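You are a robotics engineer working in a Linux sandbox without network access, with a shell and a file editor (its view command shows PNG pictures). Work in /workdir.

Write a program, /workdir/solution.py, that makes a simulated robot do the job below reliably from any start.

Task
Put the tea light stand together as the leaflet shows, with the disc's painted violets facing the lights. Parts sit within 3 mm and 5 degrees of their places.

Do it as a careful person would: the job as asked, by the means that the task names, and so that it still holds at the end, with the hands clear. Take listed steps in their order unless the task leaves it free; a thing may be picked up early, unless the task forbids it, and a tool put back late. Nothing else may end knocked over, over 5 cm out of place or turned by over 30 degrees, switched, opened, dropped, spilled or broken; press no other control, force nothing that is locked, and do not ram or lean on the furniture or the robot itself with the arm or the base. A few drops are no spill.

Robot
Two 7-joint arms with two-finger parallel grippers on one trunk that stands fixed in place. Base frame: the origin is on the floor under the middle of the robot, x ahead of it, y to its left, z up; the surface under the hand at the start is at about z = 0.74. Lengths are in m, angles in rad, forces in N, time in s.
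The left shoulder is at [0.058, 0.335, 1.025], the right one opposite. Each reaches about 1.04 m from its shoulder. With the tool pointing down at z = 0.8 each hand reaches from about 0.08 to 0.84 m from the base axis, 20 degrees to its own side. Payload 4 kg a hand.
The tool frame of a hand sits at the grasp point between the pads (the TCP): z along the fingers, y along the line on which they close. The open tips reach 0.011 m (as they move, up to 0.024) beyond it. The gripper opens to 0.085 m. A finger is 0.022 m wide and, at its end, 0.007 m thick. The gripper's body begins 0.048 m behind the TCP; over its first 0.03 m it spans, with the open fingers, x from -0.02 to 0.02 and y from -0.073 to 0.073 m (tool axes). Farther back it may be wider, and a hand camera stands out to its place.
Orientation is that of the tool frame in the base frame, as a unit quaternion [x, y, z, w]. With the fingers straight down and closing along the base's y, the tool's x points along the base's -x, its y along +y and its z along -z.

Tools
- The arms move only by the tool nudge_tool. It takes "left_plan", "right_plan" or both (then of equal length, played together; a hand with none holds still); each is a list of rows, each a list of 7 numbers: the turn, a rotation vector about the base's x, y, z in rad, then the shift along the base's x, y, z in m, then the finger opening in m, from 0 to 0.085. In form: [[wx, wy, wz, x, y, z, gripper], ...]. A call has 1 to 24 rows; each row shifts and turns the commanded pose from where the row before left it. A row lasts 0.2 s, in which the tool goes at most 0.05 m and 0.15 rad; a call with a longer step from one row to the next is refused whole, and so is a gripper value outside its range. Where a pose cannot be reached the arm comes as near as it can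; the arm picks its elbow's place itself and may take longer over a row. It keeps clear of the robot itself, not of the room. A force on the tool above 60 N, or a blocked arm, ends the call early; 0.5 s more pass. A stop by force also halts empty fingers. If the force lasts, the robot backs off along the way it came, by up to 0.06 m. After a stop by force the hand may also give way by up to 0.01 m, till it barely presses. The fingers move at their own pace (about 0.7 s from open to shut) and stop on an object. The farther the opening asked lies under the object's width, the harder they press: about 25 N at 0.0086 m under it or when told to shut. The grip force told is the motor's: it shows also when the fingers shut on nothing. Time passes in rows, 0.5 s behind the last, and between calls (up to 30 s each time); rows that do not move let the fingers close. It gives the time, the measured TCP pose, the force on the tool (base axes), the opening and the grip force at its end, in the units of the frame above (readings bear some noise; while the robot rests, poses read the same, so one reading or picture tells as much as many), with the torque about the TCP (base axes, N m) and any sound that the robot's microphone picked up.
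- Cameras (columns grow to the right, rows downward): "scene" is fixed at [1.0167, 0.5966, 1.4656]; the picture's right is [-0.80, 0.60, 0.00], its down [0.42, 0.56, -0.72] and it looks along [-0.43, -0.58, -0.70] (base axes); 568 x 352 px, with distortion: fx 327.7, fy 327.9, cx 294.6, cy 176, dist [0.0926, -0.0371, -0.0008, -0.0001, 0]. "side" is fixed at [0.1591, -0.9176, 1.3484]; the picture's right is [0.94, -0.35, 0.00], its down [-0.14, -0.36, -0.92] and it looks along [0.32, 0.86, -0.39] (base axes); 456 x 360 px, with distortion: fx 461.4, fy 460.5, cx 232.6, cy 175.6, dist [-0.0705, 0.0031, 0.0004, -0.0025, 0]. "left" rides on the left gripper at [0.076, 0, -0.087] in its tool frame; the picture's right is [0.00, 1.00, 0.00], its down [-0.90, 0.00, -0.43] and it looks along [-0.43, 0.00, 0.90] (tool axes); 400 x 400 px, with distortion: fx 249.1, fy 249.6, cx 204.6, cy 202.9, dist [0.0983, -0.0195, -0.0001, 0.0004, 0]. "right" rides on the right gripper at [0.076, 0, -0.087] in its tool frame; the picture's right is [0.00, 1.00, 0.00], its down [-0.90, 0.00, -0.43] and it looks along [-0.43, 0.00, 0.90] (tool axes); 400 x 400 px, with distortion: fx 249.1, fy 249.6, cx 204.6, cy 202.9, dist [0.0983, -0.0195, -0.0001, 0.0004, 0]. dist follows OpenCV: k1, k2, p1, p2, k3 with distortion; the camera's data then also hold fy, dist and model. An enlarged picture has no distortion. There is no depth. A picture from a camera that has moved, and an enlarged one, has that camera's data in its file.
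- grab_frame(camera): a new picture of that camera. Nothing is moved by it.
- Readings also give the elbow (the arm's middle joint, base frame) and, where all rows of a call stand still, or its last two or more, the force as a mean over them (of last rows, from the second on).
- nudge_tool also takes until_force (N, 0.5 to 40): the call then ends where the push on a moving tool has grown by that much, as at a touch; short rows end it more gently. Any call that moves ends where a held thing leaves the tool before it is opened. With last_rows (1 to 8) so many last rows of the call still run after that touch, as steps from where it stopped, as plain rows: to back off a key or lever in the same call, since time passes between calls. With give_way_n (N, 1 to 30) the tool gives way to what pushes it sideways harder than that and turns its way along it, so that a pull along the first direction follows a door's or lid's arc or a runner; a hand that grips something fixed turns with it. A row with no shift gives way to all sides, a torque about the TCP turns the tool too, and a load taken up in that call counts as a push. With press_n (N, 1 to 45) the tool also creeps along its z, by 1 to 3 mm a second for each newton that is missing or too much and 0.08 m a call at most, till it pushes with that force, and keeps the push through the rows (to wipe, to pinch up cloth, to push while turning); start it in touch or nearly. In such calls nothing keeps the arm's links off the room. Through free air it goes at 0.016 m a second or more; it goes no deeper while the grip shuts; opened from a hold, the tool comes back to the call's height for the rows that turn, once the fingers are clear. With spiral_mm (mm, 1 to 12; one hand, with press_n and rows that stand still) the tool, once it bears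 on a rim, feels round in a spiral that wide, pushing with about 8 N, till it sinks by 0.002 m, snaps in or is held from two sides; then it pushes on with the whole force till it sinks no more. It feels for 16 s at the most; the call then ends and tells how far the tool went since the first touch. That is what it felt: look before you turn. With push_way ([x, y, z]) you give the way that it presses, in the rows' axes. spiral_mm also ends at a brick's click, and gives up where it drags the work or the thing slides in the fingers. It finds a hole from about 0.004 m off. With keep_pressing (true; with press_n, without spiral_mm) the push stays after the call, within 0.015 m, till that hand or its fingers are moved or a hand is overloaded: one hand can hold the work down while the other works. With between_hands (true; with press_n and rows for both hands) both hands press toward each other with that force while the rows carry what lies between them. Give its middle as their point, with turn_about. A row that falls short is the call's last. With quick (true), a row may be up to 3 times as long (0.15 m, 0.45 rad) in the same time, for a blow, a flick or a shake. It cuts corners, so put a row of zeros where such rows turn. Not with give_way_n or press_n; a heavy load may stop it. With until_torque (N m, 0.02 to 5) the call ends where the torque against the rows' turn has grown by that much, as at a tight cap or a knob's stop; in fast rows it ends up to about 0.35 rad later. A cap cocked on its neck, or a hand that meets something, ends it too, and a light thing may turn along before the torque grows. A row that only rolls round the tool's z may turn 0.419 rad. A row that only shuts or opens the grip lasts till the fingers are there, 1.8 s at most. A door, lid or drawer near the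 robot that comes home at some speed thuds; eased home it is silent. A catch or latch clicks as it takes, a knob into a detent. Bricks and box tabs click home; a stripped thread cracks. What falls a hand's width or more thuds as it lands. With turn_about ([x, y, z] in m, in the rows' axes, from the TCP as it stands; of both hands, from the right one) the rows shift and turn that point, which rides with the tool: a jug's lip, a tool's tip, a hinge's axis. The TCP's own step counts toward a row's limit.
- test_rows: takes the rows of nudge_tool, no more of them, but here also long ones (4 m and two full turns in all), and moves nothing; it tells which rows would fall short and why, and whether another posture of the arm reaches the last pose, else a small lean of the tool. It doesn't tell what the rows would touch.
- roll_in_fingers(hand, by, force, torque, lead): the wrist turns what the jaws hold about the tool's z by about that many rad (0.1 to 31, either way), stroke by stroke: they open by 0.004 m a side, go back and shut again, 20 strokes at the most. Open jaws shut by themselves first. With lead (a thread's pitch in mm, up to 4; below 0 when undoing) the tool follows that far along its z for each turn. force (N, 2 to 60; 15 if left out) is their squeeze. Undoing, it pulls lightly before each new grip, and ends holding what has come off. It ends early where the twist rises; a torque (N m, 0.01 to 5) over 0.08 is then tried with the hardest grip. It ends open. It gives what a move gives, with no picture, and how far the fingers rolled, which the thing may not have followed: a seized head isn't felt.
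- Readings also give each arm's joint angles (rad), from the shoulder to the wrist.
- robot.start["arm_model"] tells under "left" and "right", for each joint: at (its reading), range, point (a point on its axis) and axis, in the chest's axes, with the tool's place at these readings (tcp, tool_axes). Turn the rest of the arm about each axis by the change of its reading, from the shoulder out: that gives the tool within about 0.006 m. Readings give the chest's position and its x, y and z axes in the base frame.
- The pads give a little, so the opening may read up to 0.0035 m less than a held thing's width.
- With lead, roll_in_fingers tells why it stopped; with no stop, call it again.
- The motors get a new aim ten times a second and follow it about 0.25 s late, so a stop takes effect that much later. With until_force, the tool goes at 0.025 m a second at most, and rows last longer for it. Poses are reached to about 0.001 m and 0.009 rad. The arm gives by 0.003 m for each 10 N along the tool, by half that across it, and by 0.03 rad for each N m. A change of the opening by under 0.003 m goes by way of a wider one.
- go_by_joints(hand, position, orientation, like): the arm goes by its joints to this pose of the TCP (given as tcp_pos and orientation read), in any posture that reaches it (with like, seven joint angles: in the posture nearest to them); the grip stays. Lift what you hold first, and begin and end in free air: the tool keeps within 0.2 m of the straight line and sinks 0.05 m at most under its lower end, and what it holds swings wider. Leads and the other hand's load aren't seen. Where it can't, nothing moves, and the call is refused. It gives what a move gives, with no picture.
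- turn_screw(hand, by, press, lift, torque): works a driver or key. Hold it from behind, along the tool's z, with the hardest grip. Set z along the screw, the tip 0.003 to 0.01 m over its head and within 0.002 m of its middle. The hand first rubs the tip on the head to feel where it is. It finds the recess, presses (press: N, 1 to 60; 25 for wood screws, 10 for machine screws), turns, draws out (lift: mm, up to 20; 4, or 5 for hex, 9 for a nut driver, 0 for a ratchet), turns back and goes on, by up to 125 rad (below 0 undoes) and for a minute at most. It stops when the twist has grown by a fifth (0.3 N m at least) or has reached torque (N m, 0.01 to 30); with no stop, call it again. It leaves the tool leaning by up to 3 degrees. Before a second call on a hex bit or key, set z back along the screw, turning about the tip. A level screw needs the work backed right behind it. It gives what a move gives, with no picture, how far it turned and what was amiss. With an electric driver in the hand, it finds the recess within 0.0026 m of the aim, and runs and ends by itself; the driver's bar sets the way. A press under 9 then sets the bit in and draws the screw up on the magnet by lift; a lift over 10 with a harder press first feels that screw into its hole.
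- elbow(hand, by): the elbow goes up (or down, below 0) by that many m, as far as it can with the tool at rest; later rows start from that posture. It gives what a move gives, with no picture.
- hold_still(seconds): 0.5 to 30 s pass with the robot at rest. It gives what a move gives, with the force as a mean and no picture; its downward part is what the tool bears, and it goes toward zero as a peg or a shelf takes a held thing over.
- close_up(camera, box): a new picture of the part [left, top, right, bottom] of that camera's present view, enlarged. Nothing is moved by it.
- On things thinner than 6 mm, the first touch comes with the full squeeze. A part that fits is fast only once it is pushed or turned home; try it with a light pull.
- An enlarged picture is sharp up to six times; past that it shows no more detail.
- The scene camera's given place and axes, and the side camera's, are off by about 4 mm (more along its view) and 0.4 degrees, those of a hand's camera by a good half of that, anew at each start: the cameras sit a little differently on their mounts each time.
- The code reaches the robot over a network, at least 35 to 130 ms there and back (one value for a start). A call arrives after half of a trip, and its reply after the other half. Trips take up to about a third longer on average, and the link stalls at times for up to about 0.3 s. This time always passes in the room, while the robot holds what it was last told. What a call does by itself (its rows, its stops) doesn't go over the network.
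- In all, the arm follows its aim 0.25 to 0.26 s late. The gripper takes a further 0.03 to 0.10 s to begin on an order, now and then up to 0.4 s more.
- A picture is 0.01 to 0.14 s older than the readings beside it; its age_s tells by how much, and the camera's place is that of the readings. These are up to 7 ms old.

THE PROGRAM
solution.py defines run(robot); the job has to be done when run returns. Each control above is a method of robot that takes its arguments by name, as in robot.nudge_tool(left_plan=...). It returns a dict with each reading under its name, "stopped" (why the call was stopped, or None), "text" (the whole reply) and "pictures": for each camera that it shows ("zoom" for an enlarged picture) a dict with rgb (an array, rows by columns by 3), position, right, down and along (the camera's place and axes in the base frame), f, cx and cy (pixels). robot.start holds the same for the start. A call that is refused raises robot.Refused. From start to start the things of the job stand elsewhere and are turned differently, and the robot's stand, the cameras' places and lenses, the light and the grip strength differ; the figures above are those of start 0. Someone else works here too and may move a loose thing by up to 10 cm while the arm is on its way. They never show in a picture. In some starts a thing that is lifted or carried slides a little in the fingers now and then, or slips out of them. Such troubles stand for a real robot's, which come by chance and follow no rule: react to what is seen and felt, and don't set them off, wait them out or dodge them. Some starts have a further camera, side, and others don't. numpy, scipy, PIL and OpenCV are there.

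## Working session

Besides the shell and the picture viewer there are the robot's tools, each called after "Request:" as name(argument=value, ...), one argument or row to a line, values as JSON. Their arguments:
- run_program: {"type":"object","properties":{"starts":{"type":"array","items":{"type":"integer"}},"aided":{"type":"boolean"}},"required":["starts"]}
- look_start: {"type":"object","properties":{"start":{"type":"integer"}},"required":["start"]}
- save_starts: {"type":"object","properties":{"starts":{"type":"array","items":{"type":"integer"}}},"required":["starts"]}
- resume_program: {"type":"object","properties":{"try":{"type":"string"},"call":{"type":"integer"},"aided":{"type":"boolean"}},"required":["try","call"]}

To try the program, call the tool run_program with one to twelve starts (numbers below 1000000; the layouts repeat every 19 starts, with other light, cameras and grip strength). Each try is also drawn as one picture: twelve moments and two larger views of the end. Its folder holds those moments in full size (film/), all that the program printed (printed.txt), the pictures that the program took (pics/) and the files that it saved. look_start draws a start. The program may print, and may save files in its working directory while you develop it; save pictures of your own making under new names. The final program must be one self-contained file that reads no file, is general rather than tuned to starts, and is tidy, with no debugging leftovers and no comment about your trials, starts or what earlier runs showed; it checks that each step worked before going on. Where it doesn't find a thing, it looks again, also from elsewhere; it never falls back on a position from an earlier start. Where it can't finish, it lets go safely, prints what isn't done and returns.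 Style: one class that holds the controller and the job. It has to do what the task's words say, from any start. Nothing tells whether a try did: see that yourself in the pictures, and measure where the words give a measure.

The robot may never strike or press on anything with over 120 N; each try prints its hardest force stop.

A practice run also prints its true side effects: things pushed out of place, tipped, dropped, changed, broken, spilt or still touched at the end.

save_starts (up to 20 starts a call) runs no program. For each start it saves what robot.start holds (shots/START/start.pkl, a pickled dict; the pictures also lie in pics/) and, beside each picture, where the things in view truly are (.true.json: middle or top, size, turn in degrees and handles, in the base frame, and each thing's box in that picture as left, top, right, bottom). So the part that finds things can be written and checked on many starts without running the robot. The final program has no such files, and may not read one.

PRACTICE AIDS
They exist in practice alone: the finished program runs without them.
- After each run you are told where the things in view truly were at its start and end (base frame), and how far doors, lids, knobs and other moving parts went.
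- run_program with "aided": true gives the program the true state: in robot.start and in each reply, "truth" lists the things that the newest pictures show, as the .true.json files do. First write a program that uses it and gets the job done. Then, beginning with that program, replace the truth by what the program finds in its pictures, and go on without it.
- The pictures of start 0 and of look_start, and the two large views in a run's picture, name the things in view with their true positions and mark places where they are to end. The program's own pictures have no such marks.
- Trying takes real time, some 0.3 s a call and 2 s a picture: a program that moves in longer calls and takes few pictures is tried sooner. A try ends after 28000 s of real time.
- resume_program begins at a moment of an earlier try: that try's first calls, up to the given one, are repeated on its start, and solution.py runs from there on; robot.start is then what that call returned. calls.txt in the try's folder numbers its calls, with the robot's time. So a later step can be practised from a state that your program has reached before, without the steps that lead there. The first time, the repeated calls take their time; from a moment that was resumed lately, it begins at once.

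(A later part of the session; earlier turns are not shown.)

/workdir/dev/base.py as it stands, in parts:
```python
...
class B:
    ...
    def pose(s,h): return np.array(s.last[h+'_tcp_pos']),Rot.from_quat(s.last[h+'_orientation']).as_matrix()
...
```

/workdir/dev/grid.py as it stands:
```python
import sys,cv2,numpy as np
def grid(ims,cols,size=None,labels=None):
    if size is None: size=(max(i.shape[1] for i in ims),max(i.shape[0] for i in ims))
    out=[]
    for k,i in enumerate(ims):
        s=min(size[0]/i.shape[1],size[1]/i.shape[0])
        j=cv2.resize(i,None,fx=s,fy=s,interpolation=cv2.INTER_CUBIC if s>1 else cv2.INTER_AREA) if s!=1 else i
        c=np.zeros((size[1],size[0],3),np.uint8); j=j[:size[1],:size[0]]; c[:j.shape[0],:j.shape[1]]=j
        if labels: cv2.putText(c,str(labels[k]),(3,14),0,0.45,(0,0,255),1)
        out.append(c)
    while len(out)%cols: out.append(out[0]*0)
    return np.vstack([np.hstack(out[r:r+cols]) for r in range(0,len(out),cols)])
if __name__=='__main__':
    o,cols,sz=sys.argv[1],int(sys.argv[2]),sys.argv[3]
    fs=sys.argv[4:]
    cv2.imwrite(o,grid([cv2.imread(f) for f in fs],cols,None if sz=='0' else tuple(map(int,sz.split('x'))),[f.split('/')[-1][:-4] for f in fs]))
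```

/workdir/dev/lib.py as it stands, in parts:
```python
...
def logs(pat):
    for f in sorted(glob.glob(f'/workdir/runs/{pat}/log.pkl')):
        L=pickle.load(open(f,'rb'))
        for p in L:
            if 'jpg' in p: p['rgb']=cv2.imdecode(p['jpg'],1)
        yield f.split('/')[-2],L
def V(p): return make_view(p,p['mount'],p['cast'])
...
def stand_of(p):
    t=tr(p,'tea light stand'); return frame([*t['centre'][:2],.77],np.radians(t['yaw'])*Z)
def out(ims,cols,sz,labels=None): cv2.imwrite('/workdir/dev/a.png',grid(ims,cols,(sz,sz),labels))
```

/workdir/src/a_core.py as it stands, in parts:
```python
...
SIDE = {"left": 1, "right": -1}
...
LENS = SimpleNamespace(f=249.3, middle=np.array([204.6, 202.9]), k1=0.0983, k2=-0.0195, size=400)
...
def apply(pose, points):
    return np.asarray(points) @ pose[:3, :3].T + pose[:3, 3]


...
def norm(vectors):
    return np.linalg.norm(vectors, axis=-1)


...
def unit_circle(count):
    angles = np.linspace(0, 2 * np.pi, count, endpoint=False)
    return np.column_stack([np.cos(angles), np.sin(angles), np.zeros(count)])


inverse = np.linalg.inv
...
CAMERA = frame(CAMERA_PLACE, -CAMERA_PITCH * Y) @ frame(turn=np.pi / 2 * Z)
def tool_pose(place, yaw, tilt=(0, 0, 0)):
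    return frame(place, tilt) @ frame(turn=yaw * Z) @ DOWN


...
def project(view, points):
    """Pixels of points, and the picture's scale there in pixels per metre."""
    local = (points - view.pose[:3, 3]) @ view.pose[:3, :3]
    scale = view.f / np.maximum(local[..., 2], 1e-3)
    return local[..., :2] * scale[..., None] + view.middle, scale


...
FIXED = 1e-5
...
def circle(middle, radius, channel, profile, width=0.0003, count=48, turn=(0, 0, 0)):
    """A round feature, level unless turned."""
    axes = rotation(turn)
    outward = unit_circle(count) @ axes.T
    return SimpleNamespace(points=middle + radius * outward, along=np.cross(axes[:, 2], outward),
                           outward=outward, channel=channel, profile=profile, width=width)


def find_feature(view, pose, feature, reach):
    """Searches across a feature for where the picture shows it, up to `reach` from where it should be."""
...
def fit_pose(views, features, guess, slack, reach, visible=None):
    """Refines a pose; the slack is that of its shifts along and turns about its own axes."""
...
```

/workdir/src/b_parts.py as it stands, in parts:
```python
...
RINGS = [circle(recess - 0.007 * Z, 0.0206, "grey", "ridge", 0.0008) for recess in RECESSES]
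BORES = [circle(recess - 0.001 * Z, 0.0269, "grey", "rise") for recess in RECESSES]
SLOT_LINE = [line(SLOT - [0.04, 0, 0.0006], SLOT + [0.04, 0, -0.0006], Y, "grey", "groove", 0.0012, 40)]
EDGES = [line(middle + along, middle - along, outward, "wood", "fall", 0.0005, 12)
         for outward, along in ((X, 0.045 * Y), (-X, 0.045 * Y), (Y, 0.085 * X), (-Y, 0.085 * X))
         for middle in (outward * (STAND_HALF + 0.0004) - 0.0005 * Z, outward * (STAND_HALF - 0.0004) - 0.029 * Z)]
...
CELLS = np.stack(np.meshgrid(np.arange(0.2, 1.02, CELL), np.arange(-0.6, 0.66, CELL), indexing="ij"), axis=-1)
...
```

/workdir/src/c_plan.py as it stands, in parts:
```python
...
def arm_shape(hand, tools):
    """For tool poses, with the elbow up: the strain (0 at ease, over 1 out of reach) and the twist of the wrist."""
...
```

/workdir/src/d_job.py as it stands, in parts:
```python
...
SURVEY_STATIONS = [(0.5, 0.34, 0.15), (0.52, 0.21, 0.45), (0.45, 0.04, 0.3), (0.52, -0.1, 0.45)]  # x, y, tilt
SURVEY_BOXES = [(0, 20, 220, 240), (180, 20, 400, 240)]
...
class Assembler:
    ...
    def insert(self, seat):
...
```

```bash
cd /workdir && grep -E 'find_rounds|route' runs/014_start9/trace.txt | cut -c1-520; grep -E 'find_rounds' runs/014_start2/trace.txt | cut -c1-520; grep -E 'disc' runs/014_start1/trace.txt | grep -E 'lower|plumb|grip|measure_disc|let_go ->' | cut -c1-250; grep travel runs/014_start2/trace.txt | cut -c1-170 | head -30
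```

```text
  39.2 # 20 l    find_rounds (v v v v v v) tea light 0.7400 arr(410, 630) -> ((<[ 482.6 -248.7  771.2] y-0.0 t[-0.9  1.5]> 0.9965) (<[365.1 -66.1 765.9] y-0.1 t[-2.   3.7]> 0.9757)) 1.0s
  39.2 # 20 l    find_rounds (v v v v v v) chimney 0.7400 arr(410, 630) -> ((<[ 470.  -324.6  805.6] y0.0 t[-1.1 -0.2]> 0.7479)) 1.3s
  39.2 # 20 l    find_rounds (v v v v v v) chimney 0.7612 arr(410, 630) -> ((<[527.5  93.2 820.2] y-1.3 t[-10.   26.5]> 0.3078)) 1.2s
  39.2 # 20 l    route  disc<[550.  252.4 809.8] y108.0 t[ 0.9 -2.3]> disc<[ 0. 40. 41.] y0.0 t[0. 0.]> -> (left None) 0.0s
 102.2 # 33 l    route  tea light<[365.1 -66.1 765.9] y-0.1 t[-2.   3.7]> tea light<[ 56. -20.  10.] y0.0 t[0. 0.]> -> (left None) 0.0s
 177.5 # 60 r    find_rounds (v v v v v v) tea light 0.7406 arr(410, 630) -> ((<[ 482.4 -248.9  770.7] y-0.0 t[-1.4  1.6]> 1.0000) (<[564.9 -22.5 782.3] y-0.0 t[-0.8  0.9]> 0.9058)) 1.6s
 177.5 # 60 r    find_rounds (v v v v v v) chimney 0.7406 arr(410, 630) -> ((<[ 470.2 -324.9  806.5] y0.1 t[1.8 1.4]> 0.7778)) 1.5s
 177.5 # 60 r    find_rounds (v v v v v v) chimney 0.7615 arr(410, 630) -> ((<[546.5 -18.4 824.3] y-0.0 t[ 0.4 13. ]> 0.3746) (<[556.  -49.9 836.4] y1.1 t[ 4.1 25.2]> 0.3370)) 1.3s
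 177.5 # 60 r    route  tea light<[ 482.4 -248.9  770.7] y-0.0 t[-1.4  1.6]> tea light<[-56. -20.  10.] y0.0 t[0. 0.]> -> (right None) 0.0s
 235.6 # 73 r    route  chimney<[ 470.2 -324.9  806.5] y0.1 t[1.8 1.4]> chimney<[-56. -20.  53.] y0.0 t[0. 0.]> -> (right None) 0.0s
 283.4 # 84 r    route  chimney<[546.5 -18.4 824.3] y-0.0 t[ 0.4 13. ]> chimney<[ 56. -20.  53.] y0.0 t[0. 0.]> -> (right None) 0.0s
 317.7 #102 l    find_rounds (v v v v v v) chimney 0.7413 arr(410, 630) -> ((<[ 532.4 -520.4  813.3] y-0.2 t[56.7 -0.4]> 0.9365) (<[534.4  84.5 825.1] y0.0 t[-0.1  0.3]> 0.8704) (<[ 322.6 -104.6  806.3] y-0.0 t[-0.6  0.1]> 0.8667)) 1.3s
 317.7 #102 l    route  chimney<[ 532.4 -520.4  813.3] y-0.2 t[56.7 -0.4]> chimney<[ 56. -20.  53.] y0.0 t[0. 0.]> -> (right None) 0.0s
 370.9 #122 l    find_rounds (v v v v v v) chimney 0.7406 arr(410, 630) -> ((<[534.4  84.5 825.3] y-0.0 t[-0.3  0.3]> 0.9236) (<[ 322.2 -105.4  805.4] y-0.0 t[-0.7  0.2]> 0.8182) (<[557.1 -21.8 798.2] y-0.1 t[23.   3.8]> 0.4474)) 1.3s
 370.9 #122 l    route  chimney<[ 322.2 -105.4  805.4] y-0.0 t[-0.7  0.2]> chimney<[ 56. -20.  53.] y0.0 t[0. 0.]> -> (left None) 0.0s
  38.1 # 20 l    find_rounds (v v v v v v) tea light 0.7400 arr(410, 630) -> ((<[ 579.  -232.8  764. ] y-0.0 t[-0.7 -0.8]> 0.8310) (<[465.7  26.3 772.7] y1.3 t[ -0.4 -29.7]> 0.6649)) 1.1s
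  38.1 # 20 l    find_rounds (v v v v v v) chimney 0.7400 arr(410, 630) -> ((<[ 648.9 -360.9  823.6] y-2.5 t[54.9 -0.2]> 0.8217) (<[402.  -18.7 811.9] y-0.5 t[ 2.3 -4.9]> 0.6954) (<[ 616.2 -163.8  814.6] y0.0 t[15.9  0.2]> 0.6944)) 1.1s
 319.7 # 94 l    find_rounds (v v v v v v) chimney 0.7429 arr(410, 630) -> ((<[529.6 144.9 824.1] y-0.0 t[ 0.6 -0. ]> 0.8782) (<[ 614.8 -162.8  816.2] y-0.3 t[16.1 -1. ]> 0.6273) (<[456.1 224.5 803.3] y1.4 t[-22.  -12.4]> 0.3333)) 1.3s
  61.6 # 24 l    measure_disc (v v) <[596.2 298.3 808.7] y71.5 t[-0.6 -2.4]> -> <[595.4 297.5 809.9] y-108.3 t[-0.5 -2.2]> 0.0s
  72.7 # 24 l      grip  0.0000 -> None <[594.5 298.6 837. ] y71.9 t[-0.3 -2.5]> w 0.0012 F [1.5, 0.4, 0.8] in  TRUE  disc [0.596, 0.298, 0.81] t93
  88.2 # 29 l      lower  <[460.4  28.  811.6] y173.5 t[-0. -0.]> -> -0.0005 <[462.1  28.2 841.5] y-6.5 t[-0.   0.1]> w 0.0012 F [0.0, 0.1, 0.4] in <[-1.7 -0.  30.4] y180.0 t[0. 0.]> TRUE  disc [0.461, 0.029, 0.811] t90
  89.3 # 29 l        hold_plumb  <[460.4  28.  811.6] y173.5 t[-0. -0.]> 0.8420 -> None <[462.2  28.2 841.5] y-6.5 t[-0.   0.1]> w 0.0012 F [0.5, -0.4, 0.0] in <[-1.7 -0.  30.4] y180.0 t[0. 0.]> TRUE  disc [0.461, 0.029, 0.811] t90
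  90.5 # 29 l        grip  0.0300 -> None <[462.1  28.2 841.5] y-6.0 t[-0.   0.1]> w 0.0297 F [1.2, -0.4, 0.5] in  TRUE  disc [0.463, 0.027, 0.811] t89
  92.3 # 29 l      let_go -> None <[462.4  27.9 911.5] y-6.0 t[-0.2  0.1]> w 0.0297 F [-0.3, 0.0, 0.3] in  TRUE  disc [0.463, 0.027, 0.811] t89
 101.5 # 33 l    measure_disc (v v) <[460.5  28.2 811.6] y173.6 t[ 0. -0.]> -> <[463.   26.5 811.2] y173.8 t[ 1.1 -0.1]> 0.0s
 310.8 # 83 l    measure_disc (v v) <[460.4  29.5 811.1] y173.7 t[ 0. -0.]> -> <[463.1  25.9 810.8] y173.8 t[ 1.7 -0.2]> 0.0s
 320.9 # 83 l      grip  0.0000 -> None <[462.3  26.7 838.9] y-6.2 t[ 0.1 -0.2]> w 0.0012 F [0.4, 0.3, 0.7] in  TRUE  disc [0.463, 0.027, 0.811] t90
 324.5 # 85 l      hold_plumb  <[460.8  28.  810.6] y173.7 t[ 0. -0.]> 0.8394 -> None <[459.5  28.  839.2] y-6.6 t[ 0.1 -0.1]> w 0.0012 F [0.3, 0.6, 1.2] in <[ 1.2  0.  27.5] y180.0 t[-0.  0.]> TRUE  disc [0.461, 0.029, 0.811] t90
 325.9 # 85 l      grip  0.0300 -> None <[459.2  29.  839. ] y-6.6 t[ 0.1 -0.1]> w 0.03 F [1.1, -0.4, 1.2] in  TRUE  disc [0.46, 0.025, 0.811] t86
 327.8 # 85 l    let_go -> None <[459.8  29.  909.4] y-6.6 t[ 0.1 -0.3]> w 0.03 F [0.6, -0.1, 0.4] in  TRUE  disc [0.46, 0.025, 0.811] t86
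 377.1 #109 l    measure_disc (v v) <[460.8  28.  810.6] y173.7 t[ 0. -0.]> -> <[460.1  24.  810.6] y173.8 t[ 4.1 -0.4]> 0.0s
 387.3 #109 l      grip  0.0000 -> None <[460.4  27.3 837.9] y-6.7 t[-0.   0.1]> w 0.0012 F [-0.4, 0.8, -0.1] in  TRUE  disc [0.461, 0.028, 0.811] t90
 389.9 #111 l      hold_plumb  <[460.7  28.  810.5] y173.7 t[ 0. -0.]> 0.8384 -> None <[460.1  28.  838.4] y-5.9 t[-0.   0.1]> w 0.0012 F [-0.6, 0.3, -0.6] in <[ 0.6  0.  26.3] y180.0 t[-0.  0.]> TRUE  disc [0.461, 0.029, 0.811] t90
 391.3 #111 l      grip  0.0300 -> None <[460.3  27.9 838.5] y-6.0 t[ 0.2 -0.3]> w 0.0301 F [0.0, 0.2, 0.1] in  TRUE  disc [0.463, 0.029, 0.811] t90
 393.1 #111 l    let_go -> None <[458.4  27.6 908.1] y-6.0 t[ 0.2 -0.3]> w 0.0301 F [1.2, -0.4, 0.6] in  TRUE  disc [0.463, 0.029, 0.811] t90
 402.3 #115 l    measure_disc (v v) <[460.7  28.  810.5] y173.7 t[ 0. -0.]> -> <[462.2  28.  811.2] y174.1 t[-0.1  0. ]> 0.0s
  18.5 #  0 r    travel <[ 500. -340. 1070.] y90.0 t[-0.  -8.6]> miss 1.7 strain 0.41 twist 1.58 q [-0.22, 0.22, -0.24, 1.56, 0.05, 1.23, 1.55]
  20.2 #  2 r    travel <[ 520. -210. 1070.] y90.0 t[ -0.  -25.8]> miss 3.3 strain 1.01 twist 1.10 q [0.06, 0.13, -0.33, 1.75, 0.27, 0.86, 1.05]
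  22.3 #  4 r    travel <[ 450.  -40. 1070.] y90.0 t[ -0.  -17.2]> miss 2.2 strain 0.00 twist 0.73 q [0.48, 0.29, -0.39, 1.51, 0.36, 1.18, 0.62]
  24.4 #  8 r    travel <[ 520.  100. 1070.] y90.0 t[ -0.  -25.8]> miss 2.9 strain 0.00 twist 0.56 q [0.76, 0.59, -0.32, 1.1, 0.58, 1.27, 0.44]
  28.7 # 10 r    travel <[ 420. -560. 1070.] y-0.0 t[0. 0.]> miss 2.5 strain 0.00 twist 0.56 q [-0.44, 0.28, 0.18, 1.46, -0.04, 1.41, 0.62]
  32.1 # 10 l    travel <[ 500.  340. 1070.] y-90.0 t[ 0.  -8.6]> miss 1.1 strain 0.41 twist -1.58 q [-0.22, 0.22, -0.23, 1.56, 0.05, 1.23, 1.54]
  33.9 # 12 l    travel <[ 520.  210. 1070.] y-90.0 t[  0.  -25.8]> miss 2.8 strain 1.01 twist -1.10 q [0.06, 0.13, -0.33, 1.75, 0.26, 0.86, 1.06]
  35.9 # 14 l    travel <[ 450.   40. 1070.] y-90.0 t[  0.  -17.2]> miss 2.6 strain 0.00 twist -0.73 q [0.48, 0.29, -0.39, 1.51, 0.36, 1.18, 0.62]
  38.1 # 18 l    travel <[ 520. -100. 1070.] y-90.0 t[  0.  -25.8]> miss 2.6 strain 0.00 twist -0.56 q [0.75, 0.6, -0.33, 1.09, 0.58, 1.27, 0.45]
  47.1 # 20 l    travel <[509.9 200.6 930.8] y-105.0 t[-0. -0.]> miss 1.5 strain 0.00 twist -1.54 q [-0.04, 0.54, -0.48, 1.6, 0.27, 1.07, 1.32]
  52.2 # 21 l    travel <[509.9 200.6 930.8] y60.0 t[-0. -0.]> miss 2.9 strain 0.00 twist 1.34 q [0.44, 0.49, 0.23, 1.61, -0.12, 1.06, -1.22]
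  55.2 # 22 l    travel <[548.1 412.2 925. ] y119.6 t[  1.5 -11. ]> miss 3.4 strain 0.00 twist 1.93 q [0.18, 0.46, 0.51, 1.75, -0.33, 0.82, -1.63]
  60.2 # 23 l    travel <[565.7 415.  927.1] y-30.0 t[ 0.2 -2.5]> miss 2.9 strain 0.00 twist -0.68 q [-0.26, 0.56, -0.14, 1.5, 0.09, 1.04, 0.62]
  63.8 # 24 l      travel <[566.  413.1 911.5] y-86.6 t[ 0.2 -2.5]> miss 1.2 strain 0.00 twist -1.67 q [-0.41, 0.61, -0.39, 1.52, 0.26, 1.02, 1.47]
  74.8 # 26 l        travel <[541.2 225.7 901.5] y-50.3 t[-0. -0.]> miss 2.8 strain 0.00 twist -0.65 q [0.06, 0.58, -0.24, 1.56, 0.15, 1.01, 0.54]
 110.8 # 33 l    travel <[541.2 225.7 931.6] y-105.0 t[-0. -0.]> miss 1.4 strain 0.00 twist -1.61 q [-0.08, 0.59, -0.48, 1.51, 0.28, 1.11, 1.39]
 116.0 # 35 l    travel <[541.2 225.7 931.6] y60.0 t[-0. -0.]> miss 1.5 strain 0.00 twist 1.27 q [0.37, 0.54, 0.25, 1.52, -0.14, 1.1, -1.14]
 119.4 # 37 l    travel <[ 420.  560. 1070.] y-0.0 t[0. 0.]> miss 3.1 strain 0.00 twist -0.56 q [-0.83, 0.31, -0.36, 1.42, 0.1, 1.43, 0.48]
 123.9 # 37 r    travel <[495.3 182.1 928.8] y135.1 t[ 6.6 -5.5]> miss 3.2 strain 0.00 twist 1.49 q [0.68, 0.91, -0.48, 0.91, 0.41, 1.25, 1.28]
 129.0 # 38 r    travel <[495.3 182.1 928.8] y-30.1 t[ 6.6 -5.5]> miss 3.5 strain 0.00 twist -1.39 q [0.91, 0.86, 0.12, 0.92, -0.1, 1.22, -1.33]
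 133.2 # 39 r    travel <[ 577.3 -231.3  894. ] y-60.0 t[-0.7 -0.8]> miss 1.7 strain 0.00 twist -1.26 q [0.35, 0.64, 0.26, 1.47, -0.16, 1.03, -1.1]
 139.4 # 40 r    travel <[ 577.3 -231.3  894. ] y105.0 t[-0.7 -0.8]> miss 1.1 strain 0.00 twist 1.62 q [-0.08, 0.7, -0.48, 1.45, 0.36, 1.07, 1.36]
 144.8 # 41 r      travel <[ 579.1 -231.3  803.1] y-8.4 t[ 0. -0.]> miss 1.4 strain 0.00 twist -0.34 q [0.21, 0.78, 0.03, 1.53, -0.03, 0.83, -0.3]
 154.2 # 44 r        travel <[533.2 143.6 841.3] y23.0 t[-0. -0.]> miss 2.3 strain 0.15 twist -0.39 q [0.76, 1.05, -0.06, 0.79, 0.06, 1.31, -0.41]
 170.3 # 46 r    travel <[519.  129.6 911.3] y-30.2 t[ 6.1 -6.1]> miss 2.0 strain 0.00 twist -1.31 q [0.84, 0.81, 0.13, 1.09, -0.11, 1.1, -1.24]
 175.5 # 48 r    travel <[519.  129.6 911.3] y135.0 t[ 6.1 -6.1]> miss 1.7 strain 0.00 twist 1.57 q [0.55, 0.87, -0.52, 1.08, 0.44, 1.14, 1.32]
 178.8 # 50 r    travel <[403.3  27.2 886.8] y-179.9 t[ -0.4 -28.6]> miss 1.9 strain 0.00 twist 1.44 q [0.8, 0.54, -0.39, 1.91, 1.03, 0.78, 1.24]
 184.3 # 51 r    travel <[403.3  27.2 886.8] y0.1 t[ -0.4 -28.6]> miss 0.6 strain 0.00 twist -1.70 q [1.29, 0.51, 0.3, 1.93, 0.59, 0.55, -1.53]
 187.6 # 52 r      travel <[458.5  30.2 811.9] y15.0 t[ -4.6 -12.5]> miss 1.3 strain 0.00 twist -0.85 q [0.84, 0.75, -0.04, 1.61, 0.39, 0.74, -0.9]
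 199.6 # 55 r        travel <[455.7 229.  835.1] y176.3 t[ -1.2 -18.2]> miss 1.6 strain 0.00 twist 1.85 q [0.84, 1.08, -0.63, 0.98, 0.92, 1.22, 1.57]
```

```bash
cd /workdir && cat > dev/show.py <<'E'
import sys
exec(open('/workdir/dev/lib.py').read())
n,L=next(logs(sys.argv[1]))
sel=eval(sys.argv[2]) if len(sys.argv)>2 and sys.argv[2] else range(len(L)); sz=int(sys.argv[3]) if len(sys.argv)>3 else 200
sel=[i for i in sel if i<len(L)]
cv2.imwrite('/workdir/dev/a.png',grid([L[i]['rgb'][:,:,::-1] for i in sel],min(len(sel),1600//sz),(sz,sz),[f"{i} {L[i]['tag']}" for i in sel]))
E
python3 dev/show.py 014_start9 '[0,1,2,3,4,5,8,9,10,11,12,13,14,15,18,19]' 260
```

```text
(no output)
```

View /workdir/dev/a.png

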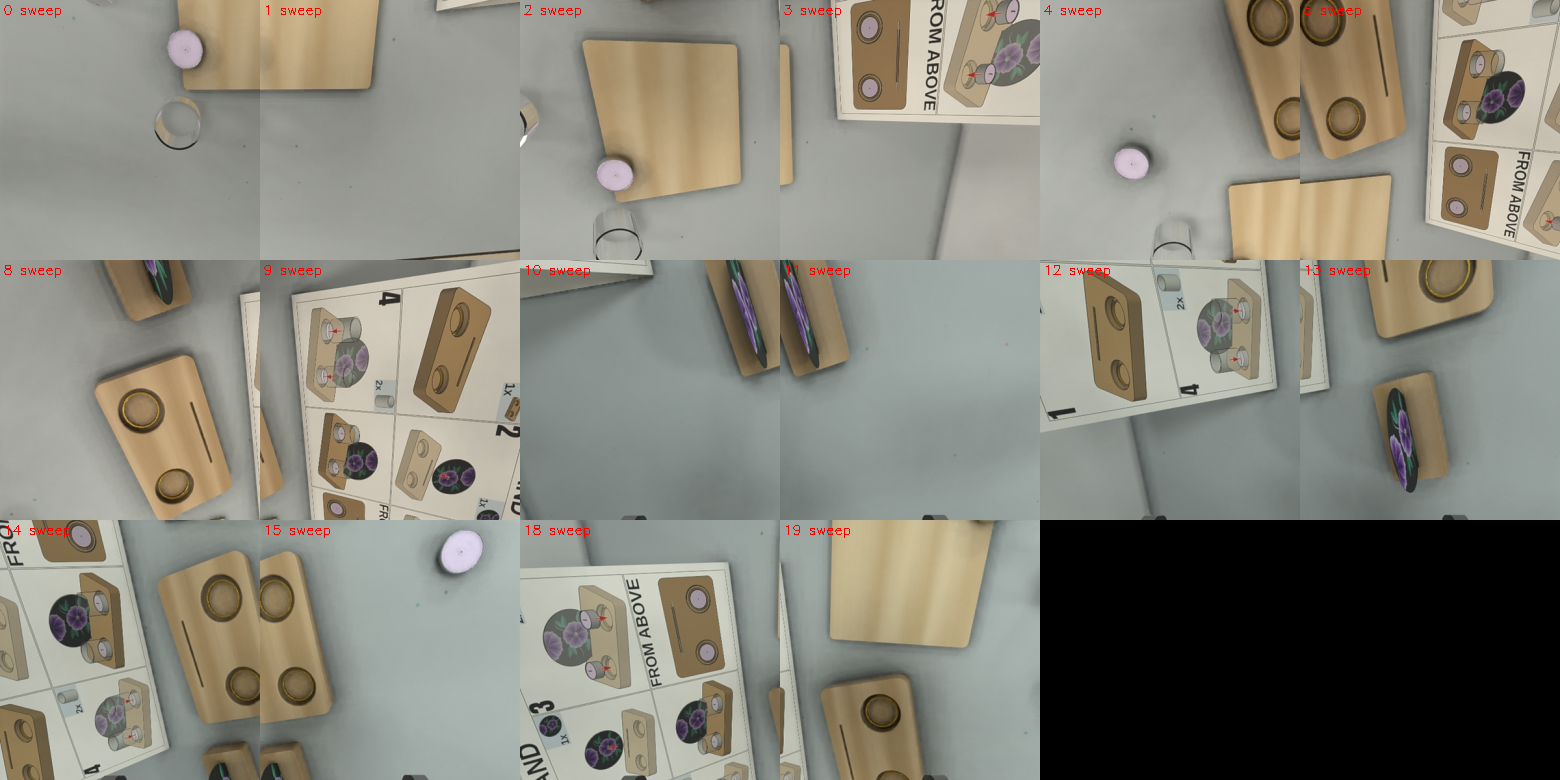

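```bash
cd /workdir && python3 - <<'E'
exec(open('/workdir/dev/lib.py').read())
n,L=next(logs('014_start9')); last=None
for i,p in enumerate(L):
    c=[t['centre'] for t in p['truth'] if t['name']=='glass chimney' and t['centre'][0]<.42]
    if c!=last: print(i,p['tag'],p['cam'],p['tool'][:3,3],c)
    last=c
E
grep travel runs/014_start9/trace.txt | sed -n '42,50p' | cut -c1-120
cat > dev/t20.py <<'E'
exec(open('/workdir/dev/lib.py').read())
def cover(stations,boxes):
    N=np.zeros(CELLS.shape[:2]); G=N.copy(); P=np.insert(CELLS,2,.81,axis=-1)
    for h,s in SIDE.items():
        for x,y,t,dy in stations:
            T=tool_pose([x,y*s,1.07],s*(np.pi/2+dy),-t*Y); C=T@CAMERA; ok=np.zeros(N.shape,bool)
            if s==1: print(np.round(arm_shape(h,T),2),end=' ')
            for b in boxes:
                o=np.ones(N.shape,bool)
                for d in .028*unit_circle(4):
                    l=apply(inverse(C),P+d); sl=l[...,:2]/l[...,2:]; r=norm(sl)[...,None]**2; r=np.minimum(r,1.5); u=LENS.middle+LENS.f*sl*(1+LENS.k1*r+LENS.k2*r*r)
                    o&=(u>b[:2]).all(-1)&(u<b[2:]).all(-1)
                ok|=o
            d=P-C[:3,3]; a=np.arctan2(norm(d[...,:2]),-d[...,2]); N+=ok; G+=ok&(a>.35)
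    print()
    im=np.uint8(np.dstack([np.minimum(N,4)*60,np.minimum(G,4)*60,np.minimum(G,4)*60]))
    cv2.rectangle(im,(60,40),(540,350),(0,0,255),1)
    R=(slice(40,350),slice(60,540)); print([(k,(N[R]>=k).mean().round(3),(G[R]>=k).mean().round(3)) for k in (1,2,3)])
    return im[::-1,::-1].copy()
ims=[cover([(*s,0) for s in SURVEY_STATIONS[:4]],SURVEY_BOXES)]
for S in eval(sys.argv[1]): ims.append(cover(S,[(0,10,232,242),(168,10,400,242)]))
cv2.imwrite('/workdir/dev/a.png',grid(ims,2,(630,410)))
E
python3 dev/t20.py '[[(.46,.5,.1,0),(.53,.38,.3,0),(.46,.26,.1,0),(.52,.14,.45,0),(.42,.02,.15,0),(.52,-.1,.45,0)],[(.46,.52,.15,0),(.5,.37,.15,0),(.48,.22,.25,0),(.45,.07,.25,0),(.5,-.1,.4,0)],[(.44,.54,.1,0),(.58,.42,.35,0),(.46,.32,.05,0),(.54,.2,.45,0),(.40,.06,.1,0),(.52,-.1,.4,0)]]'
```

```text
0 sweep right [ 0.5  -0.34  1.07] [[0.395, -0.179, 0.772]]
67 measure_load right [0.54 0.09 0.83] [[0.336, -0.129, 0.772]]
78 measure_load right [0.54 0.09 0.85] [[0.323, -0.104, 0.772]]
128 measure_load left [ 0.32 -0.1   0.82] [[0.323, -0.103, 0.802]]
129 measure_load left [ 0.57 -0.02  0.85] []
 244.4 # 74 r    travel <[ 472.3 -327.8  896.5] y-75.0 t[1.8 1.4]> miss 3.3 strain 0.00 twist -1.28 q [0.2, 0.45, 0.31, 
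 248.7 # 75 r      travel <[ 469.9 -324.2  841.3] y-8.2 t[ 0. -0.]> miss 1.1 strain 0.00 twist -0.17 q [0.03, 0.52, 0.02
 261.6 # 78 r        travel <[535.9  86.2 846.3] y33.4 t[0. 0.]> miss 2.5 strain 0.00 twist -0.14 q [0.66, 0.95, -0.14, 
 278.0 # 80 r    travel <[534.7  85.5 914.7] y-45.0 t[0. 0.]> miss 2.7 strain 0.00 twist -1.51 q [0.78, 0.88, 0.16, 0.91
 283.4 # 82 r    travel <[534.7  85.5 914.7] y120.0 t[0. 0.]> miss 1.3 strain 0.00 twist 1.37 q [0.55, 0.92, -0.44, 0.91
 285.6 # 84 r    travel <[555.5 -26.4 913.5] y119.8 t[5.1 5.8]> miss 1.1 strain 0.00 twist 1.64 q [0.24, 0.85, -0.52, 1.
 290.9 # 85 r    travel <[555.5 -26.4 913.5] y-45.0 t[5.1 5.8]> miss 1.5 strain 0.00 twist -1.24 q [0.56, 0.79, 0.16, 1.
 295.8 # 86 r    travel <[ 532.6 -369.9 1070. ] y90.0 t[-0.  -8.6]> miss 3.9 strain 0.00 twist 1.66 q [-0.29, 0.29, -0.2
 297.7 # 88 r    travel <[ 552.6 -239.9 1070. ] y90.0 t[ -0.  -25.8]> miss 1.5 strain 0.67 twist 1.24 q [-0.03, 0.18, -0
[ 0.41 -1.58] [ 1.01 -1.1 ] [ 0.   -0.73] [ 0.   -0.56] 
[(1, np.float64(0.87), np.float64(0.747)), (2, np.float64(0.496), np.float64(0.342)), (3, np.float64(0.263), np.float64(0.204))]
[ 0.25 -2.  ] [ 0.57 -1.7 ] [ 0.68 -1.37] [ 0.54 -0.9 ] [ 0.   -0.76] [ 0.   -0.56] 
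[(1, np.float64(0.989), np.float64(0.856)), (2, np.float64(0.731), np.float64(0.452)), (3, np.float64(0.313), np.float64(0.214))]
[ 0.33 -2.07] [ 0.38 -1.66] [ 0.88 -1.22] [ 0.14 -0.82] [ 0.   -0.57] 
[(1, np.float64(0.924), np.float64(0.799)), (2, np.float64(0.658), np.float64(0.397)), (3, np.float64(0.247), np.float64(0.167))]
[ 0.25 -2.11] [ 0.  -1.8] [ 0.56 -1.53] [ 0.66 -1.1 ] [ 0.11 -0.83] [ 0.   -0.61] 
[(1, np.float64(0.989), np.float64(0.831)), (2, np.float64(0.671), np.float64(0.418)), (3, np.float64(0.214), np.float64(0.107))]
```

View /workdir/dev/a.png

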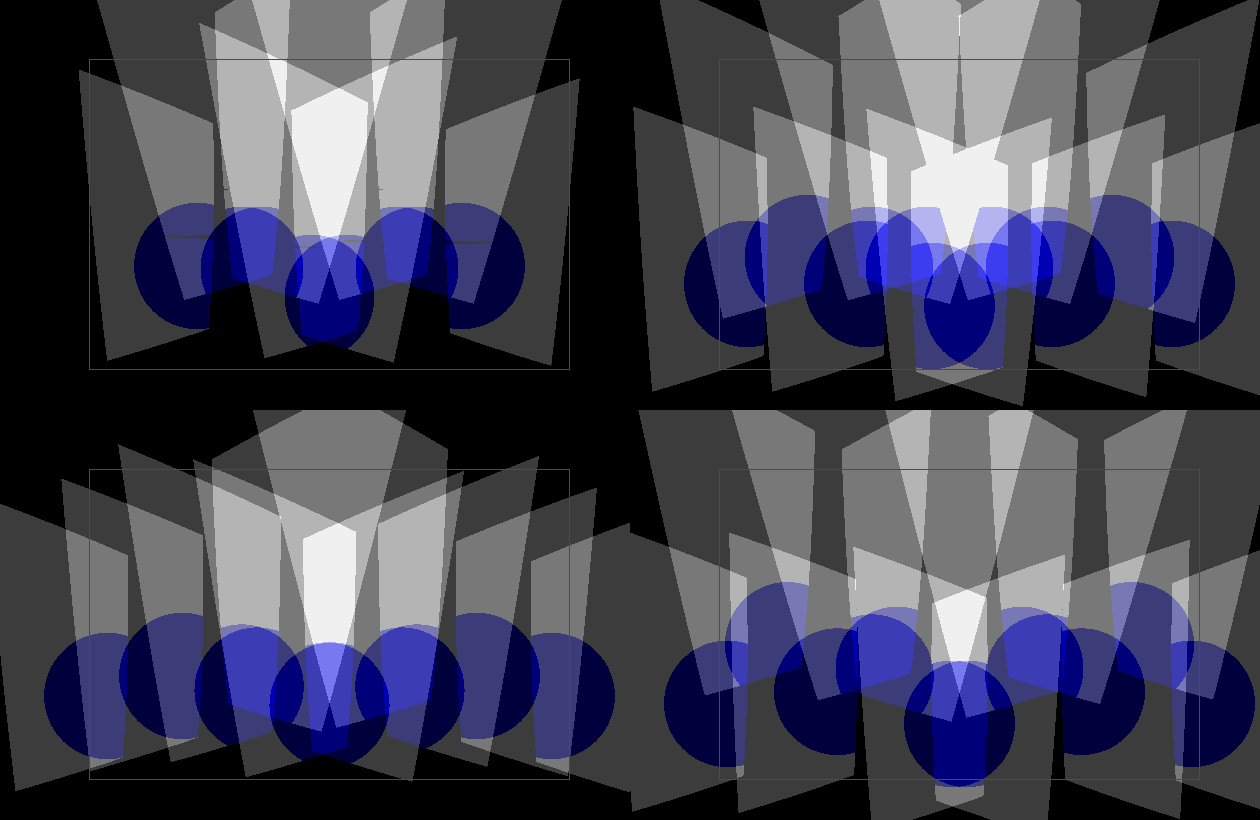

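```bash
cd /workdir && cat > dev/t21.py <<'E'
exec(open('/workdir/dev/lib.py').read())
P=np.array([[x,y,.81] for x in np.arange(.28,.9,.02) for y in np.arange(-.48,.481,.02)])
W=np.where((P[:,0]>.33)&(P[:,0]<.8)&(np.abs(P[:,1])<.42),3,1.)
boxes=[(0,10,232,242),(168,10,400,242)]
from functools import lru_cache
@lru_cache(None)
def one(st):
    x,y,t,dy=st; N=0;G=0
    for h,s in SIDE.items():
        T=tool_pose([x,y*s,1.07],s*dy,-t*Y); C=T@CAMERA
        l=apply(inverse(C),P+.028*unit_circle(4)[:,None]); sl=l[...,:2]/l[...,2:]; r=np.minimum(norm(sl)[...,None]**2,1.5); u=LENS.middle+LENS.f*sl*(1+LENS.k1*r+LENS.k2*r*r)
        ok=np.any([((u>b[:2])&(u<b[2:])).all((0,2)) for b in boxes],axis=0)
        d=P-C[:3,3]; a=np.arctan2(norm(d[...,:2]),-d[...,2]); ok&=a<1.0; N=N+ok*1; G=G+(ok&(a>.38))*1
    return N,G,arm_shape(h,T)[0]
def score(S,v=False):
    R=[one(s) for s in S]; N=sum(r[0] for r in R); G=sum(r[1] for r in R); m=lambda a:(a*W).sum()/W.sum()
    if v: print([round(m(a),3) for a in(N>=1,G>=1,N>=2,G>=2,N>=3)],[round(float(r[2]),2) for r in R])
    return 4*m(N>=1)+3*m(G>=1)+1.5*m(N>=2)+.7*m(G>=2)-sum(max(r[2]-.75,0) for r in R)
rng=np.random.default_rng(0)
for k in (5,5,6,6,6):
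    S=[(.5,round(y,2),.2,round(rng.uniform(1.6,3.1),1)) for y in np.linspace(.45,-.05,k)]; best=score(S)
    for it in range(9000):
        i=rng.integers(k); s=np.array(S[i])+rng.normal(size=4)*[.03,.05,.1,.3]*rng.choice([.4,1,3])
        s=np.clip(s,[.36,-.15,-.1,1.2],[.6,.52,.6,4.4]); S2=list(S); S2[i]=(round(s[0],2),round(s[1],2),round(s[2]*20)/20,round(s[3],1))
        c=score(S2)
        if c>best-.03*rng.exponential()*(1-it/9000)**2: S,best=S2,c
    print(k,round(best,3),[tuple(map(float,s)) for s in sorted(S,key=lambda s:-s[1])]); score(S,True); one.cache_clear()
E
python3 dev/t21.py
```

```text
5 8.936 [(0.49, 0.35, 0.15, 1.4), (0.44, 0.24, -0.1, 3.1), (0.57, 0.22, 0.55, 3.1), (0.53, 0.21, -0.1, 2.5), (0.37, 0.0, 0.6, 3.6)]
[np.float64(1.0), np.float64(0.998), np.float64(0.94), np.float64(0.759), np.float64(0.512)] [0.65, 0.0, 0.56, 0.7, 0.0]
5 8.971 [(0.56, 0.3, -0.1, 3.8), (0.44, 0.26, -0.1, 3.1), (0.57, 0.2, 0.6, 3.0), (0.52, 0.19, -0.1, 2.4), (0.37, -0.12, 0.6, 3.8)]
[np.float64(0.999), np.float64(0.997), np.float64(0.936), np.float64(0.827), np.float64(0.488)] [0.0, 0.04, 0.0, 0.69, 0.18]
6 9.138 [(0.56, 0.33, -0.1, 3.2), (0.57, 0.32, 0.45, 1.2), (0.44, 0.29, -0.1, 3.2), (0.44, 0.2, -0.1, 3.1), (0.42, -0.12, 0.6, 2.5), (0.36, -0.15, 0.6, 3.8)]
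[np.float64(1.0), np.float64(1.0), np.float64(0.98), np.float64(0.954), np.float64(0.637)] [0.0, 0.59, 0.0, 0.11, 0.0, 0.2]
6 9.134 [(0.47, 0.35, -0.1, 3.8), (0.54, 0.34, 0.35, 1.3), (0.44, 0.24, -0.1, 3.1), (0.51, 0.2, -0.1, 2.5), (0.5, 0.04, 0.5, 1.2), (0.38, -0.15, 0.6, 3.8)]
[np.float64(1.0), np.float64(1.0), np.float64(0.983), np.float64(0.942), np.float64(0.525)] [0.0, 0.0, 0.0, 0.0, 0.66, 0.12]
6 9.113 [(0.45, 0.34, -0.1, 3.1), (0.57, 0.32, 0.45, 1.2), (0.44, 0.26, -0.1, 3.1), (0.51, 0.16, -0.1, 2.8), (0.36, -0.15, 0.6, 3.8), (0.41, -0.15, 0.6, 2.2)]
[np.float64(1.0), np.float64(0.999), np.float64(0.979), np.float64(0.926), np.float64(0.579)] [0.0, 0.04, 0.0, 0.59, 0.2, 0.0]
```

```bash
cd /workdir && sed '/^rng=/,$d' dev/t21.py > /tmp/t.py && cat >> /tmp/t.py <<'E'
for S in ([(.44,.26,-.1,3.1),(.57,.22,.55,3.1),(.52,.19,-.1,2.5),(.5,.35,.2,1.4),(.45,.04,.3,1.6),(.52,-.1,.45,1.6)],
          [(.56,.3,-.1,3.7),(.44,.26,-.1,3.1),(.57,.2,.55,3.1),(.52,.19,-.1,2.4),(.45,.04,.3,1.6),(.52,-.1,.45,1.6)],
          [(.56,.3,-.1,3.7),(.44,.26,-.1,3.1),(.57,.2,.55,3.1),(.52,.19,-.1,2.4),(.48,.1,.4,1.6),(.48,-.08,.35,1.6)],
          [(.56,.3,-.1,3.7),(.44,.26,-.1,3.1),(.57,.2,.55,3.1),(.52,.19,-.1,2.4),(.48,.0,.4,1.6)]): print(score(S,True))
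E
python3 /tmp/t.py
```

```text
[np.float64(1.0), np.float64(0.942), np.float64(0.933), np.float64(0.63), np.float64(0.552)] [0.04, 0.65, 0.0, 0.63, 0.0, 0.0]
8.66627064618951
[np.float64(0.99), np.float64(0.952), np.float64(0.81), np.float64(0.623), np.float64(0.58)] [0.0, 0.04, 0.55, 0.0, 0.0, 0.0]
8.465024630541873
[np.float64(0.99), np.float64(0.974), np.float64(0.846), np.float64(0.656), np.float64(0.567)] [0.0, 0.04, 0.55, 0.0, 0.54, 0.0]
8.610721529991308
[np.float64(0.99), np.float64(0.933), np.float64(0.795), np.float64(0.543), np.float64(0.441)] [0.0, 0.04, 0.55, 0.0, 0.0]
8.331440162271804
```

```bash
cd /workdir && cat > dev/t22.py <<'E'
exec(open('/workdir/dev/lib.py').read())
ims=[]
for pat,idx in eval(sys.argv[1]):
    n,L=next(logs(pat))
    for i in idx:
        p=L[i]; v=V(p); S=L[min(i+4,len(L)-1)]['stand']; im=cv2.resize(p['rgb'][:,:,::-1],None,fx=2,fy=2)
        for f in RINGS+BORES+SLOT_LINE+EDGES:
            h=find_feature(v,S,f,.0012)
            for u,ok in zip(project(v,apply(S,f.points))[0],h.found): cv2.circle(im,tuple(np.int32(np.clip(u*2+.5,-999,9999)).tolist()),2,(0,255,0) if ok else (0,0,255),-1)
        ims.append(im)
out(ims,min(3,len(ims)),520)
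E
python3 dev/t22.py "[('014_start1',[86,88]),('014_start2',[74,75]),('014_start5',[20,21])]"; grep -E 'fit_stand' runs/014_start2/trace.txt | cut -c1-20,85-190
```

```text
  38.1 # 20 l    fit0 -> (<[509.9 200.6 770.8] y-50.3 t[-0. -0.]> [0.32, 0.78, 0.91, 0.92, 0.9, 0.76]) 0.1s
  38.1 # 20 l    fit (<[479.3 175.2 770.2] y129.7 t[-0. -0.]> [0.08, 0.88, 0.73, 0.52]) 0.1s
  52.2 # 22 l    fit<[510.4 200.2 770.6] y-50.3 t[-0. -0.]> [0.87, 0.92]) 0.3s
  74.8 # 29 l      f<[510.6 200.5 770.6] y-50.1 t[-0. -0.]> [1.0]) 0.1s
 116.0 # 37 l    fit<[510.7 200.4 770.6] y-50.1 t[-0. -0.]> [0.93, 0.85]) 0.3s
 129.0 # 39 r    fit<[511.8 199.1 772.8] y-49.7 t[-0. -0.]> [0.65, 0.69]) 0.3s
 154.2 # 46 r      f<[512.6 198.2 772.8] y-50.1 t[-0. -0.]> [0.7]) 0.2s
 175.5 # 50 r    fit<[511.4 198.9 772.6] y-49.7 t[-0. -0.]> [0.87, 0.62]) 0.3s
 199.6 # 57 r      f<[511.7 199.7 772.6] y-49.8 t[-0. -0.]> [0.62]) 0.2s
 220.8 # 61 r    fit<[512.2 199.1 772.2] y-50.1 t[-0. -0.]> [0.79, 0.55]) 0.3s
 234.9 # 63 l    fit<[510.5 200.2 771.4] y-50.1 t[-0. -0.]> [0.81, 0.71]) 0.3s
 256.3 # 70 l      f<[511.2 199.7 771.4] y-50.2 t[-0. -0.]> [0.76]) 0.2s
 275.1 # 74 l    fit<[510.7 200.3 770.4] y-50.2 t[-0. -0.]> [0.81, 0.93]) 0.3s
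 288.6 # 76 r    fit<[512.2 198.8 772.9] y-50.1 t[-0. -0.]> [0.5, 0.57]) 0.2s
 319.7 # 94 l    fit0 -> (<[509.8 200.8 770.9] y-50.3 t[-0. -0.]> [0.22, 0.1, 0.54, 0.48, 0.31, 0.39]) 0.2s
 319.7 # 94 l    fit<[479.  173.6 774.2] y129.8 t[-0. -0.]> [0.21, 0.27, 0.24]) 0.1s
 337.8 # 96 r    fit<[512.2 198.9 772.8] y-50.0 t[-0.  0.]> [0.55, 0.56]) 0.3s
 365.4 #103 r      f<[512.2 199.9 772.8] y-49.4 t[-0.  0.]> [0.58]) 0.2s
 385.8 #107 r    fit<[511.8 199.  771.9] y-50.1 t[-0.  0.]> [1.0, 0.58]) 0.3s
 400.0 #111 l    fit<[510.7 200.9 770.2] y-50.4 t[-0.  0.]> [1.0, 0.56]) 0.3s
```

View /workdir/dev/a.png

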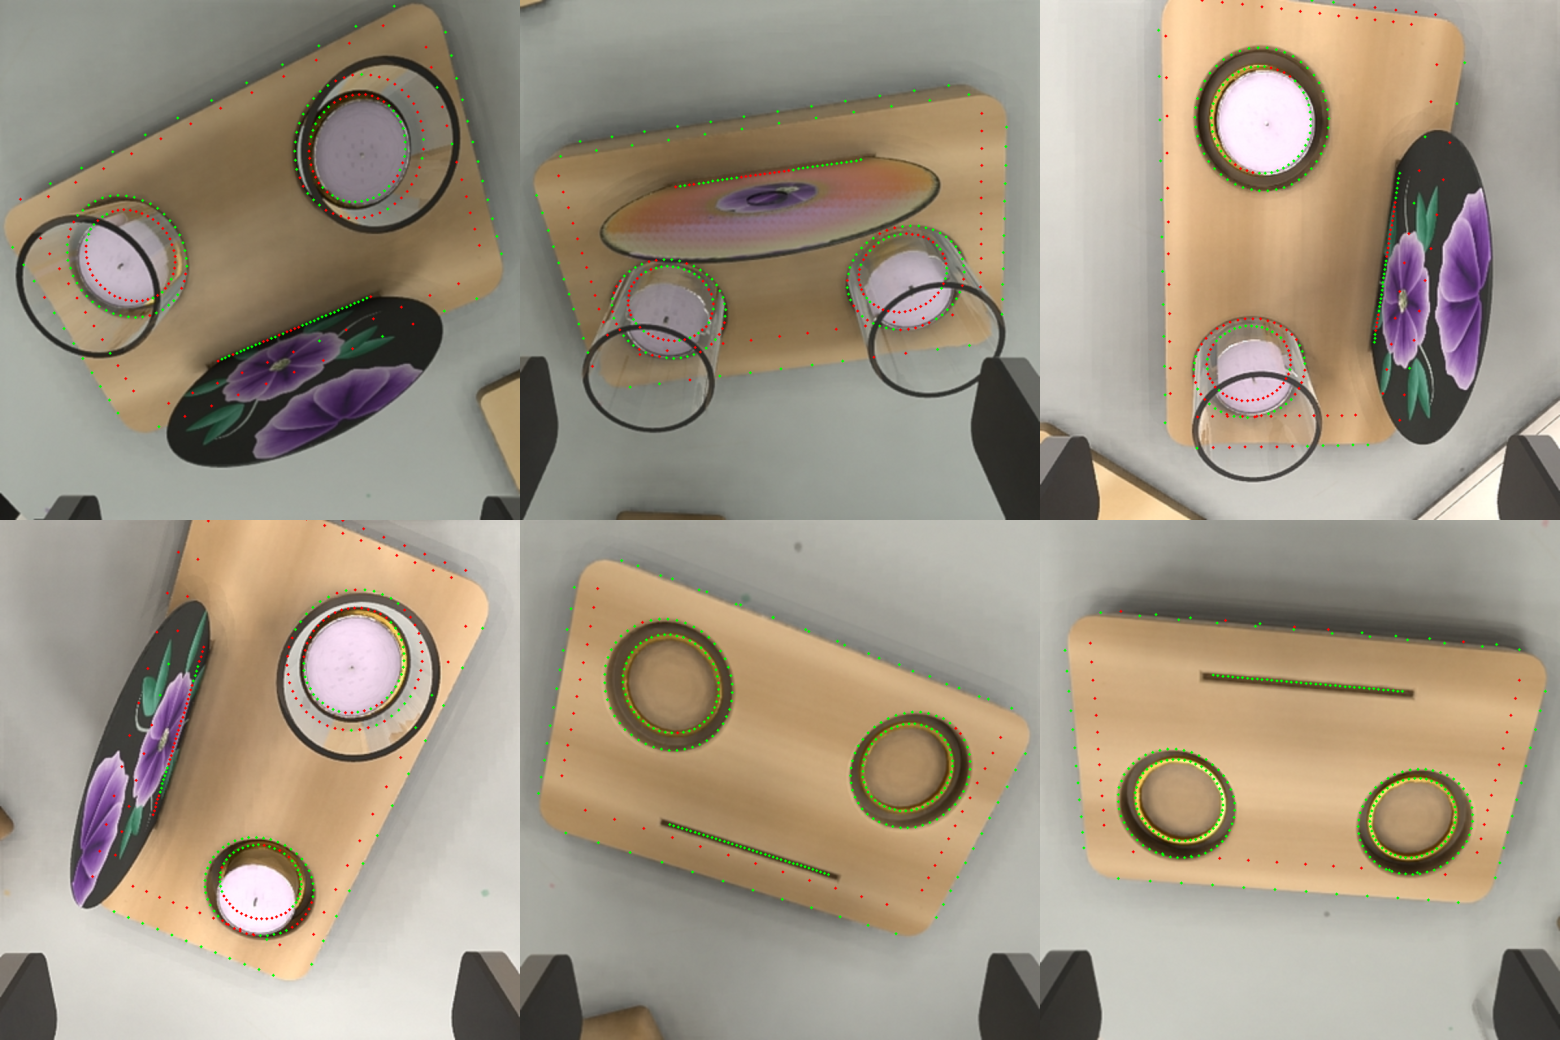

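```bash
cd /workdir && grep -h fit_mount runs/014_*/trace.txt | cut -c1-120; cat > dev/t23.py <<'E'
exec(open('/workdir/dev/lib.py').read())
for n,L in [*logs('014*'),*logs('013*')]:
    P=[p for p in L if p['tag'] in('look_at_stand','stand')][:2]; Vs=[V(p) for p in P]
    S,sup=fit_pose(Vs,RINGS+BORES+SLOT_LINE,stand_of(P[0]),[.01,.01,.003,FIXED,FIXED,.1],.003)
    R={0:[],1:[]}
    for v in Vs:
        Sv,_=fit_pose([v],RINGS+BORES+SLOT_LINE,S,[.01,.01,FIXED,FIXED,FIXED,.1],.002)
        for k,f in enumerate(EDGES):
            c=apply(inverse(Sv),v.pose[:3,3]); shows=(c-f.points[0])@f.outward[0]>0
            if shows==(k%2==1):
                h=find_feature(v,Sv,f,.003); d=((h.spots-project(v,apply(Sv,f.points))[0])*h.across).sum(1)[h.found]
                if len(d): R[k%2].append(round(1e3*float(np.median(d)),1))
    print(n,sup,round(1e3*S[2,3],1),R)
E
python3 dev/t23.py
```

```text
  20.1 #  8 r    fit_mount (v v) -> (<[3.2 2.7 0.7] y-0.1 t[-0.   0.1]> 0.9554) 0.1s
  35.4 # 18 l    fit_mount (v v) -> (<[-0.5  0.5 -0.4] y-0.1 t[-0.1 -0. ]> 0.9732) 0.1s
  22.3 #  8 r    fit_mount (v v) -> (<[ 0.5 -0.4  3.9] y0.1 t[ 0.1 -0. ]> 0.9732) 0.1s
  35.9 # 18 l    fit_mount (v v) -> (<[-0.4  1.2 -4.9] y-0.2 t[-0.  -0.1]> 0.8839) 0.1s
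  22.7 #  8 r    fit_mount (v v) -> (<[ 0.3 -0.3 -0.6] y-0.1 t[-0.1  0.1]> 0.9732) 0.1s
  36.6 # 18 l    fit_mount (v v) -> (<[ 0.5 -1.1  2.1] y0.2 t[0.1 0.1]> 0.9643) 0.0s
  21.8 #  8 r    fit_mount (v v) -> (<[-0.5  1.2  2.8] y0.0 t[ 0. -0.]> 0.9554) 0.1s
  36.7 # 18 l    fit_mount (v v) -> (<[0.1 2.8 1.1] y0.1 t[-0.1 -0. ]> 0.9732) 0.1s
014_start1 [0.92 0.96] 770.7 {0: [-0.8, -0.2, -0.1, -0.3, -0.3, -0.3, 0.2], 1: [-0.3]}
014_start2 [0.88 0.97] 770.7 {0: [-0.3, -0.4, 0.2, -0.2, -0.5, -0.3], 1: [0.1, -0.4]}
014_start5 [0.75 0.77] 771.9 {0: [-0.7, -1.0, -0.1, -0.6, -1.0, -0.3], 1: [-0.6, -1.5]}
014_start9 [0.88 1.  ] 769.7 {0: [-0.0, 0.3, 0.3, -0.2, 0.0, -0.1, -0.0], 1: [1.2]}
013_start0 [0.92 0.95] 770.8 {0: [-0.7, 0.3, -0.2, -0.3, -0.2, -1.0, -0.3, -0.5], 1: []}
013_start1 [0.77 0.95] 771.5 {0: [-1.1, -0.5, -0.3, -0.4, -0.2, -0.4, -0.0], 1: [-0.3]}
013_start12 [0.94 0.98] 769.4 {0: [-0.1, 0.5, 0.1, -0.1, -0.0, 0.6, 0.1, -0.1], 1: []}
013_start13 [0.83 0.78] 771.2 {0: [-0.8, -0.2, -0.6, -0.0, -0.4, -0.4, -0.4, -0.5], 1: [0.3]}
013_start18 [0.84 0.97] 770.2 {0: [-0.3, 0.1, 0.3, -0.4, -0.0, -0.2, -0.2], 1: [-0.1]}
013_start4 [0.89 0.79] 771.1 {0: [0.0, -0.9, -0.3, -0.0, -0.4, -0.2, -0.4], 1: [-0.1]}
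013_start6 [0.66 0.89] 771.5 {0: [-1.1, -0.7, 0.1, -0.4, -0.9, -0.5, -0.0], 1: [-0.8]}
013_start8 [0.89 0.88] 771.3 {0: [-1.0, -0.3, -0.1, -0.5, -0.7, -0.5, 0.1], 1: [-1.0]}
```

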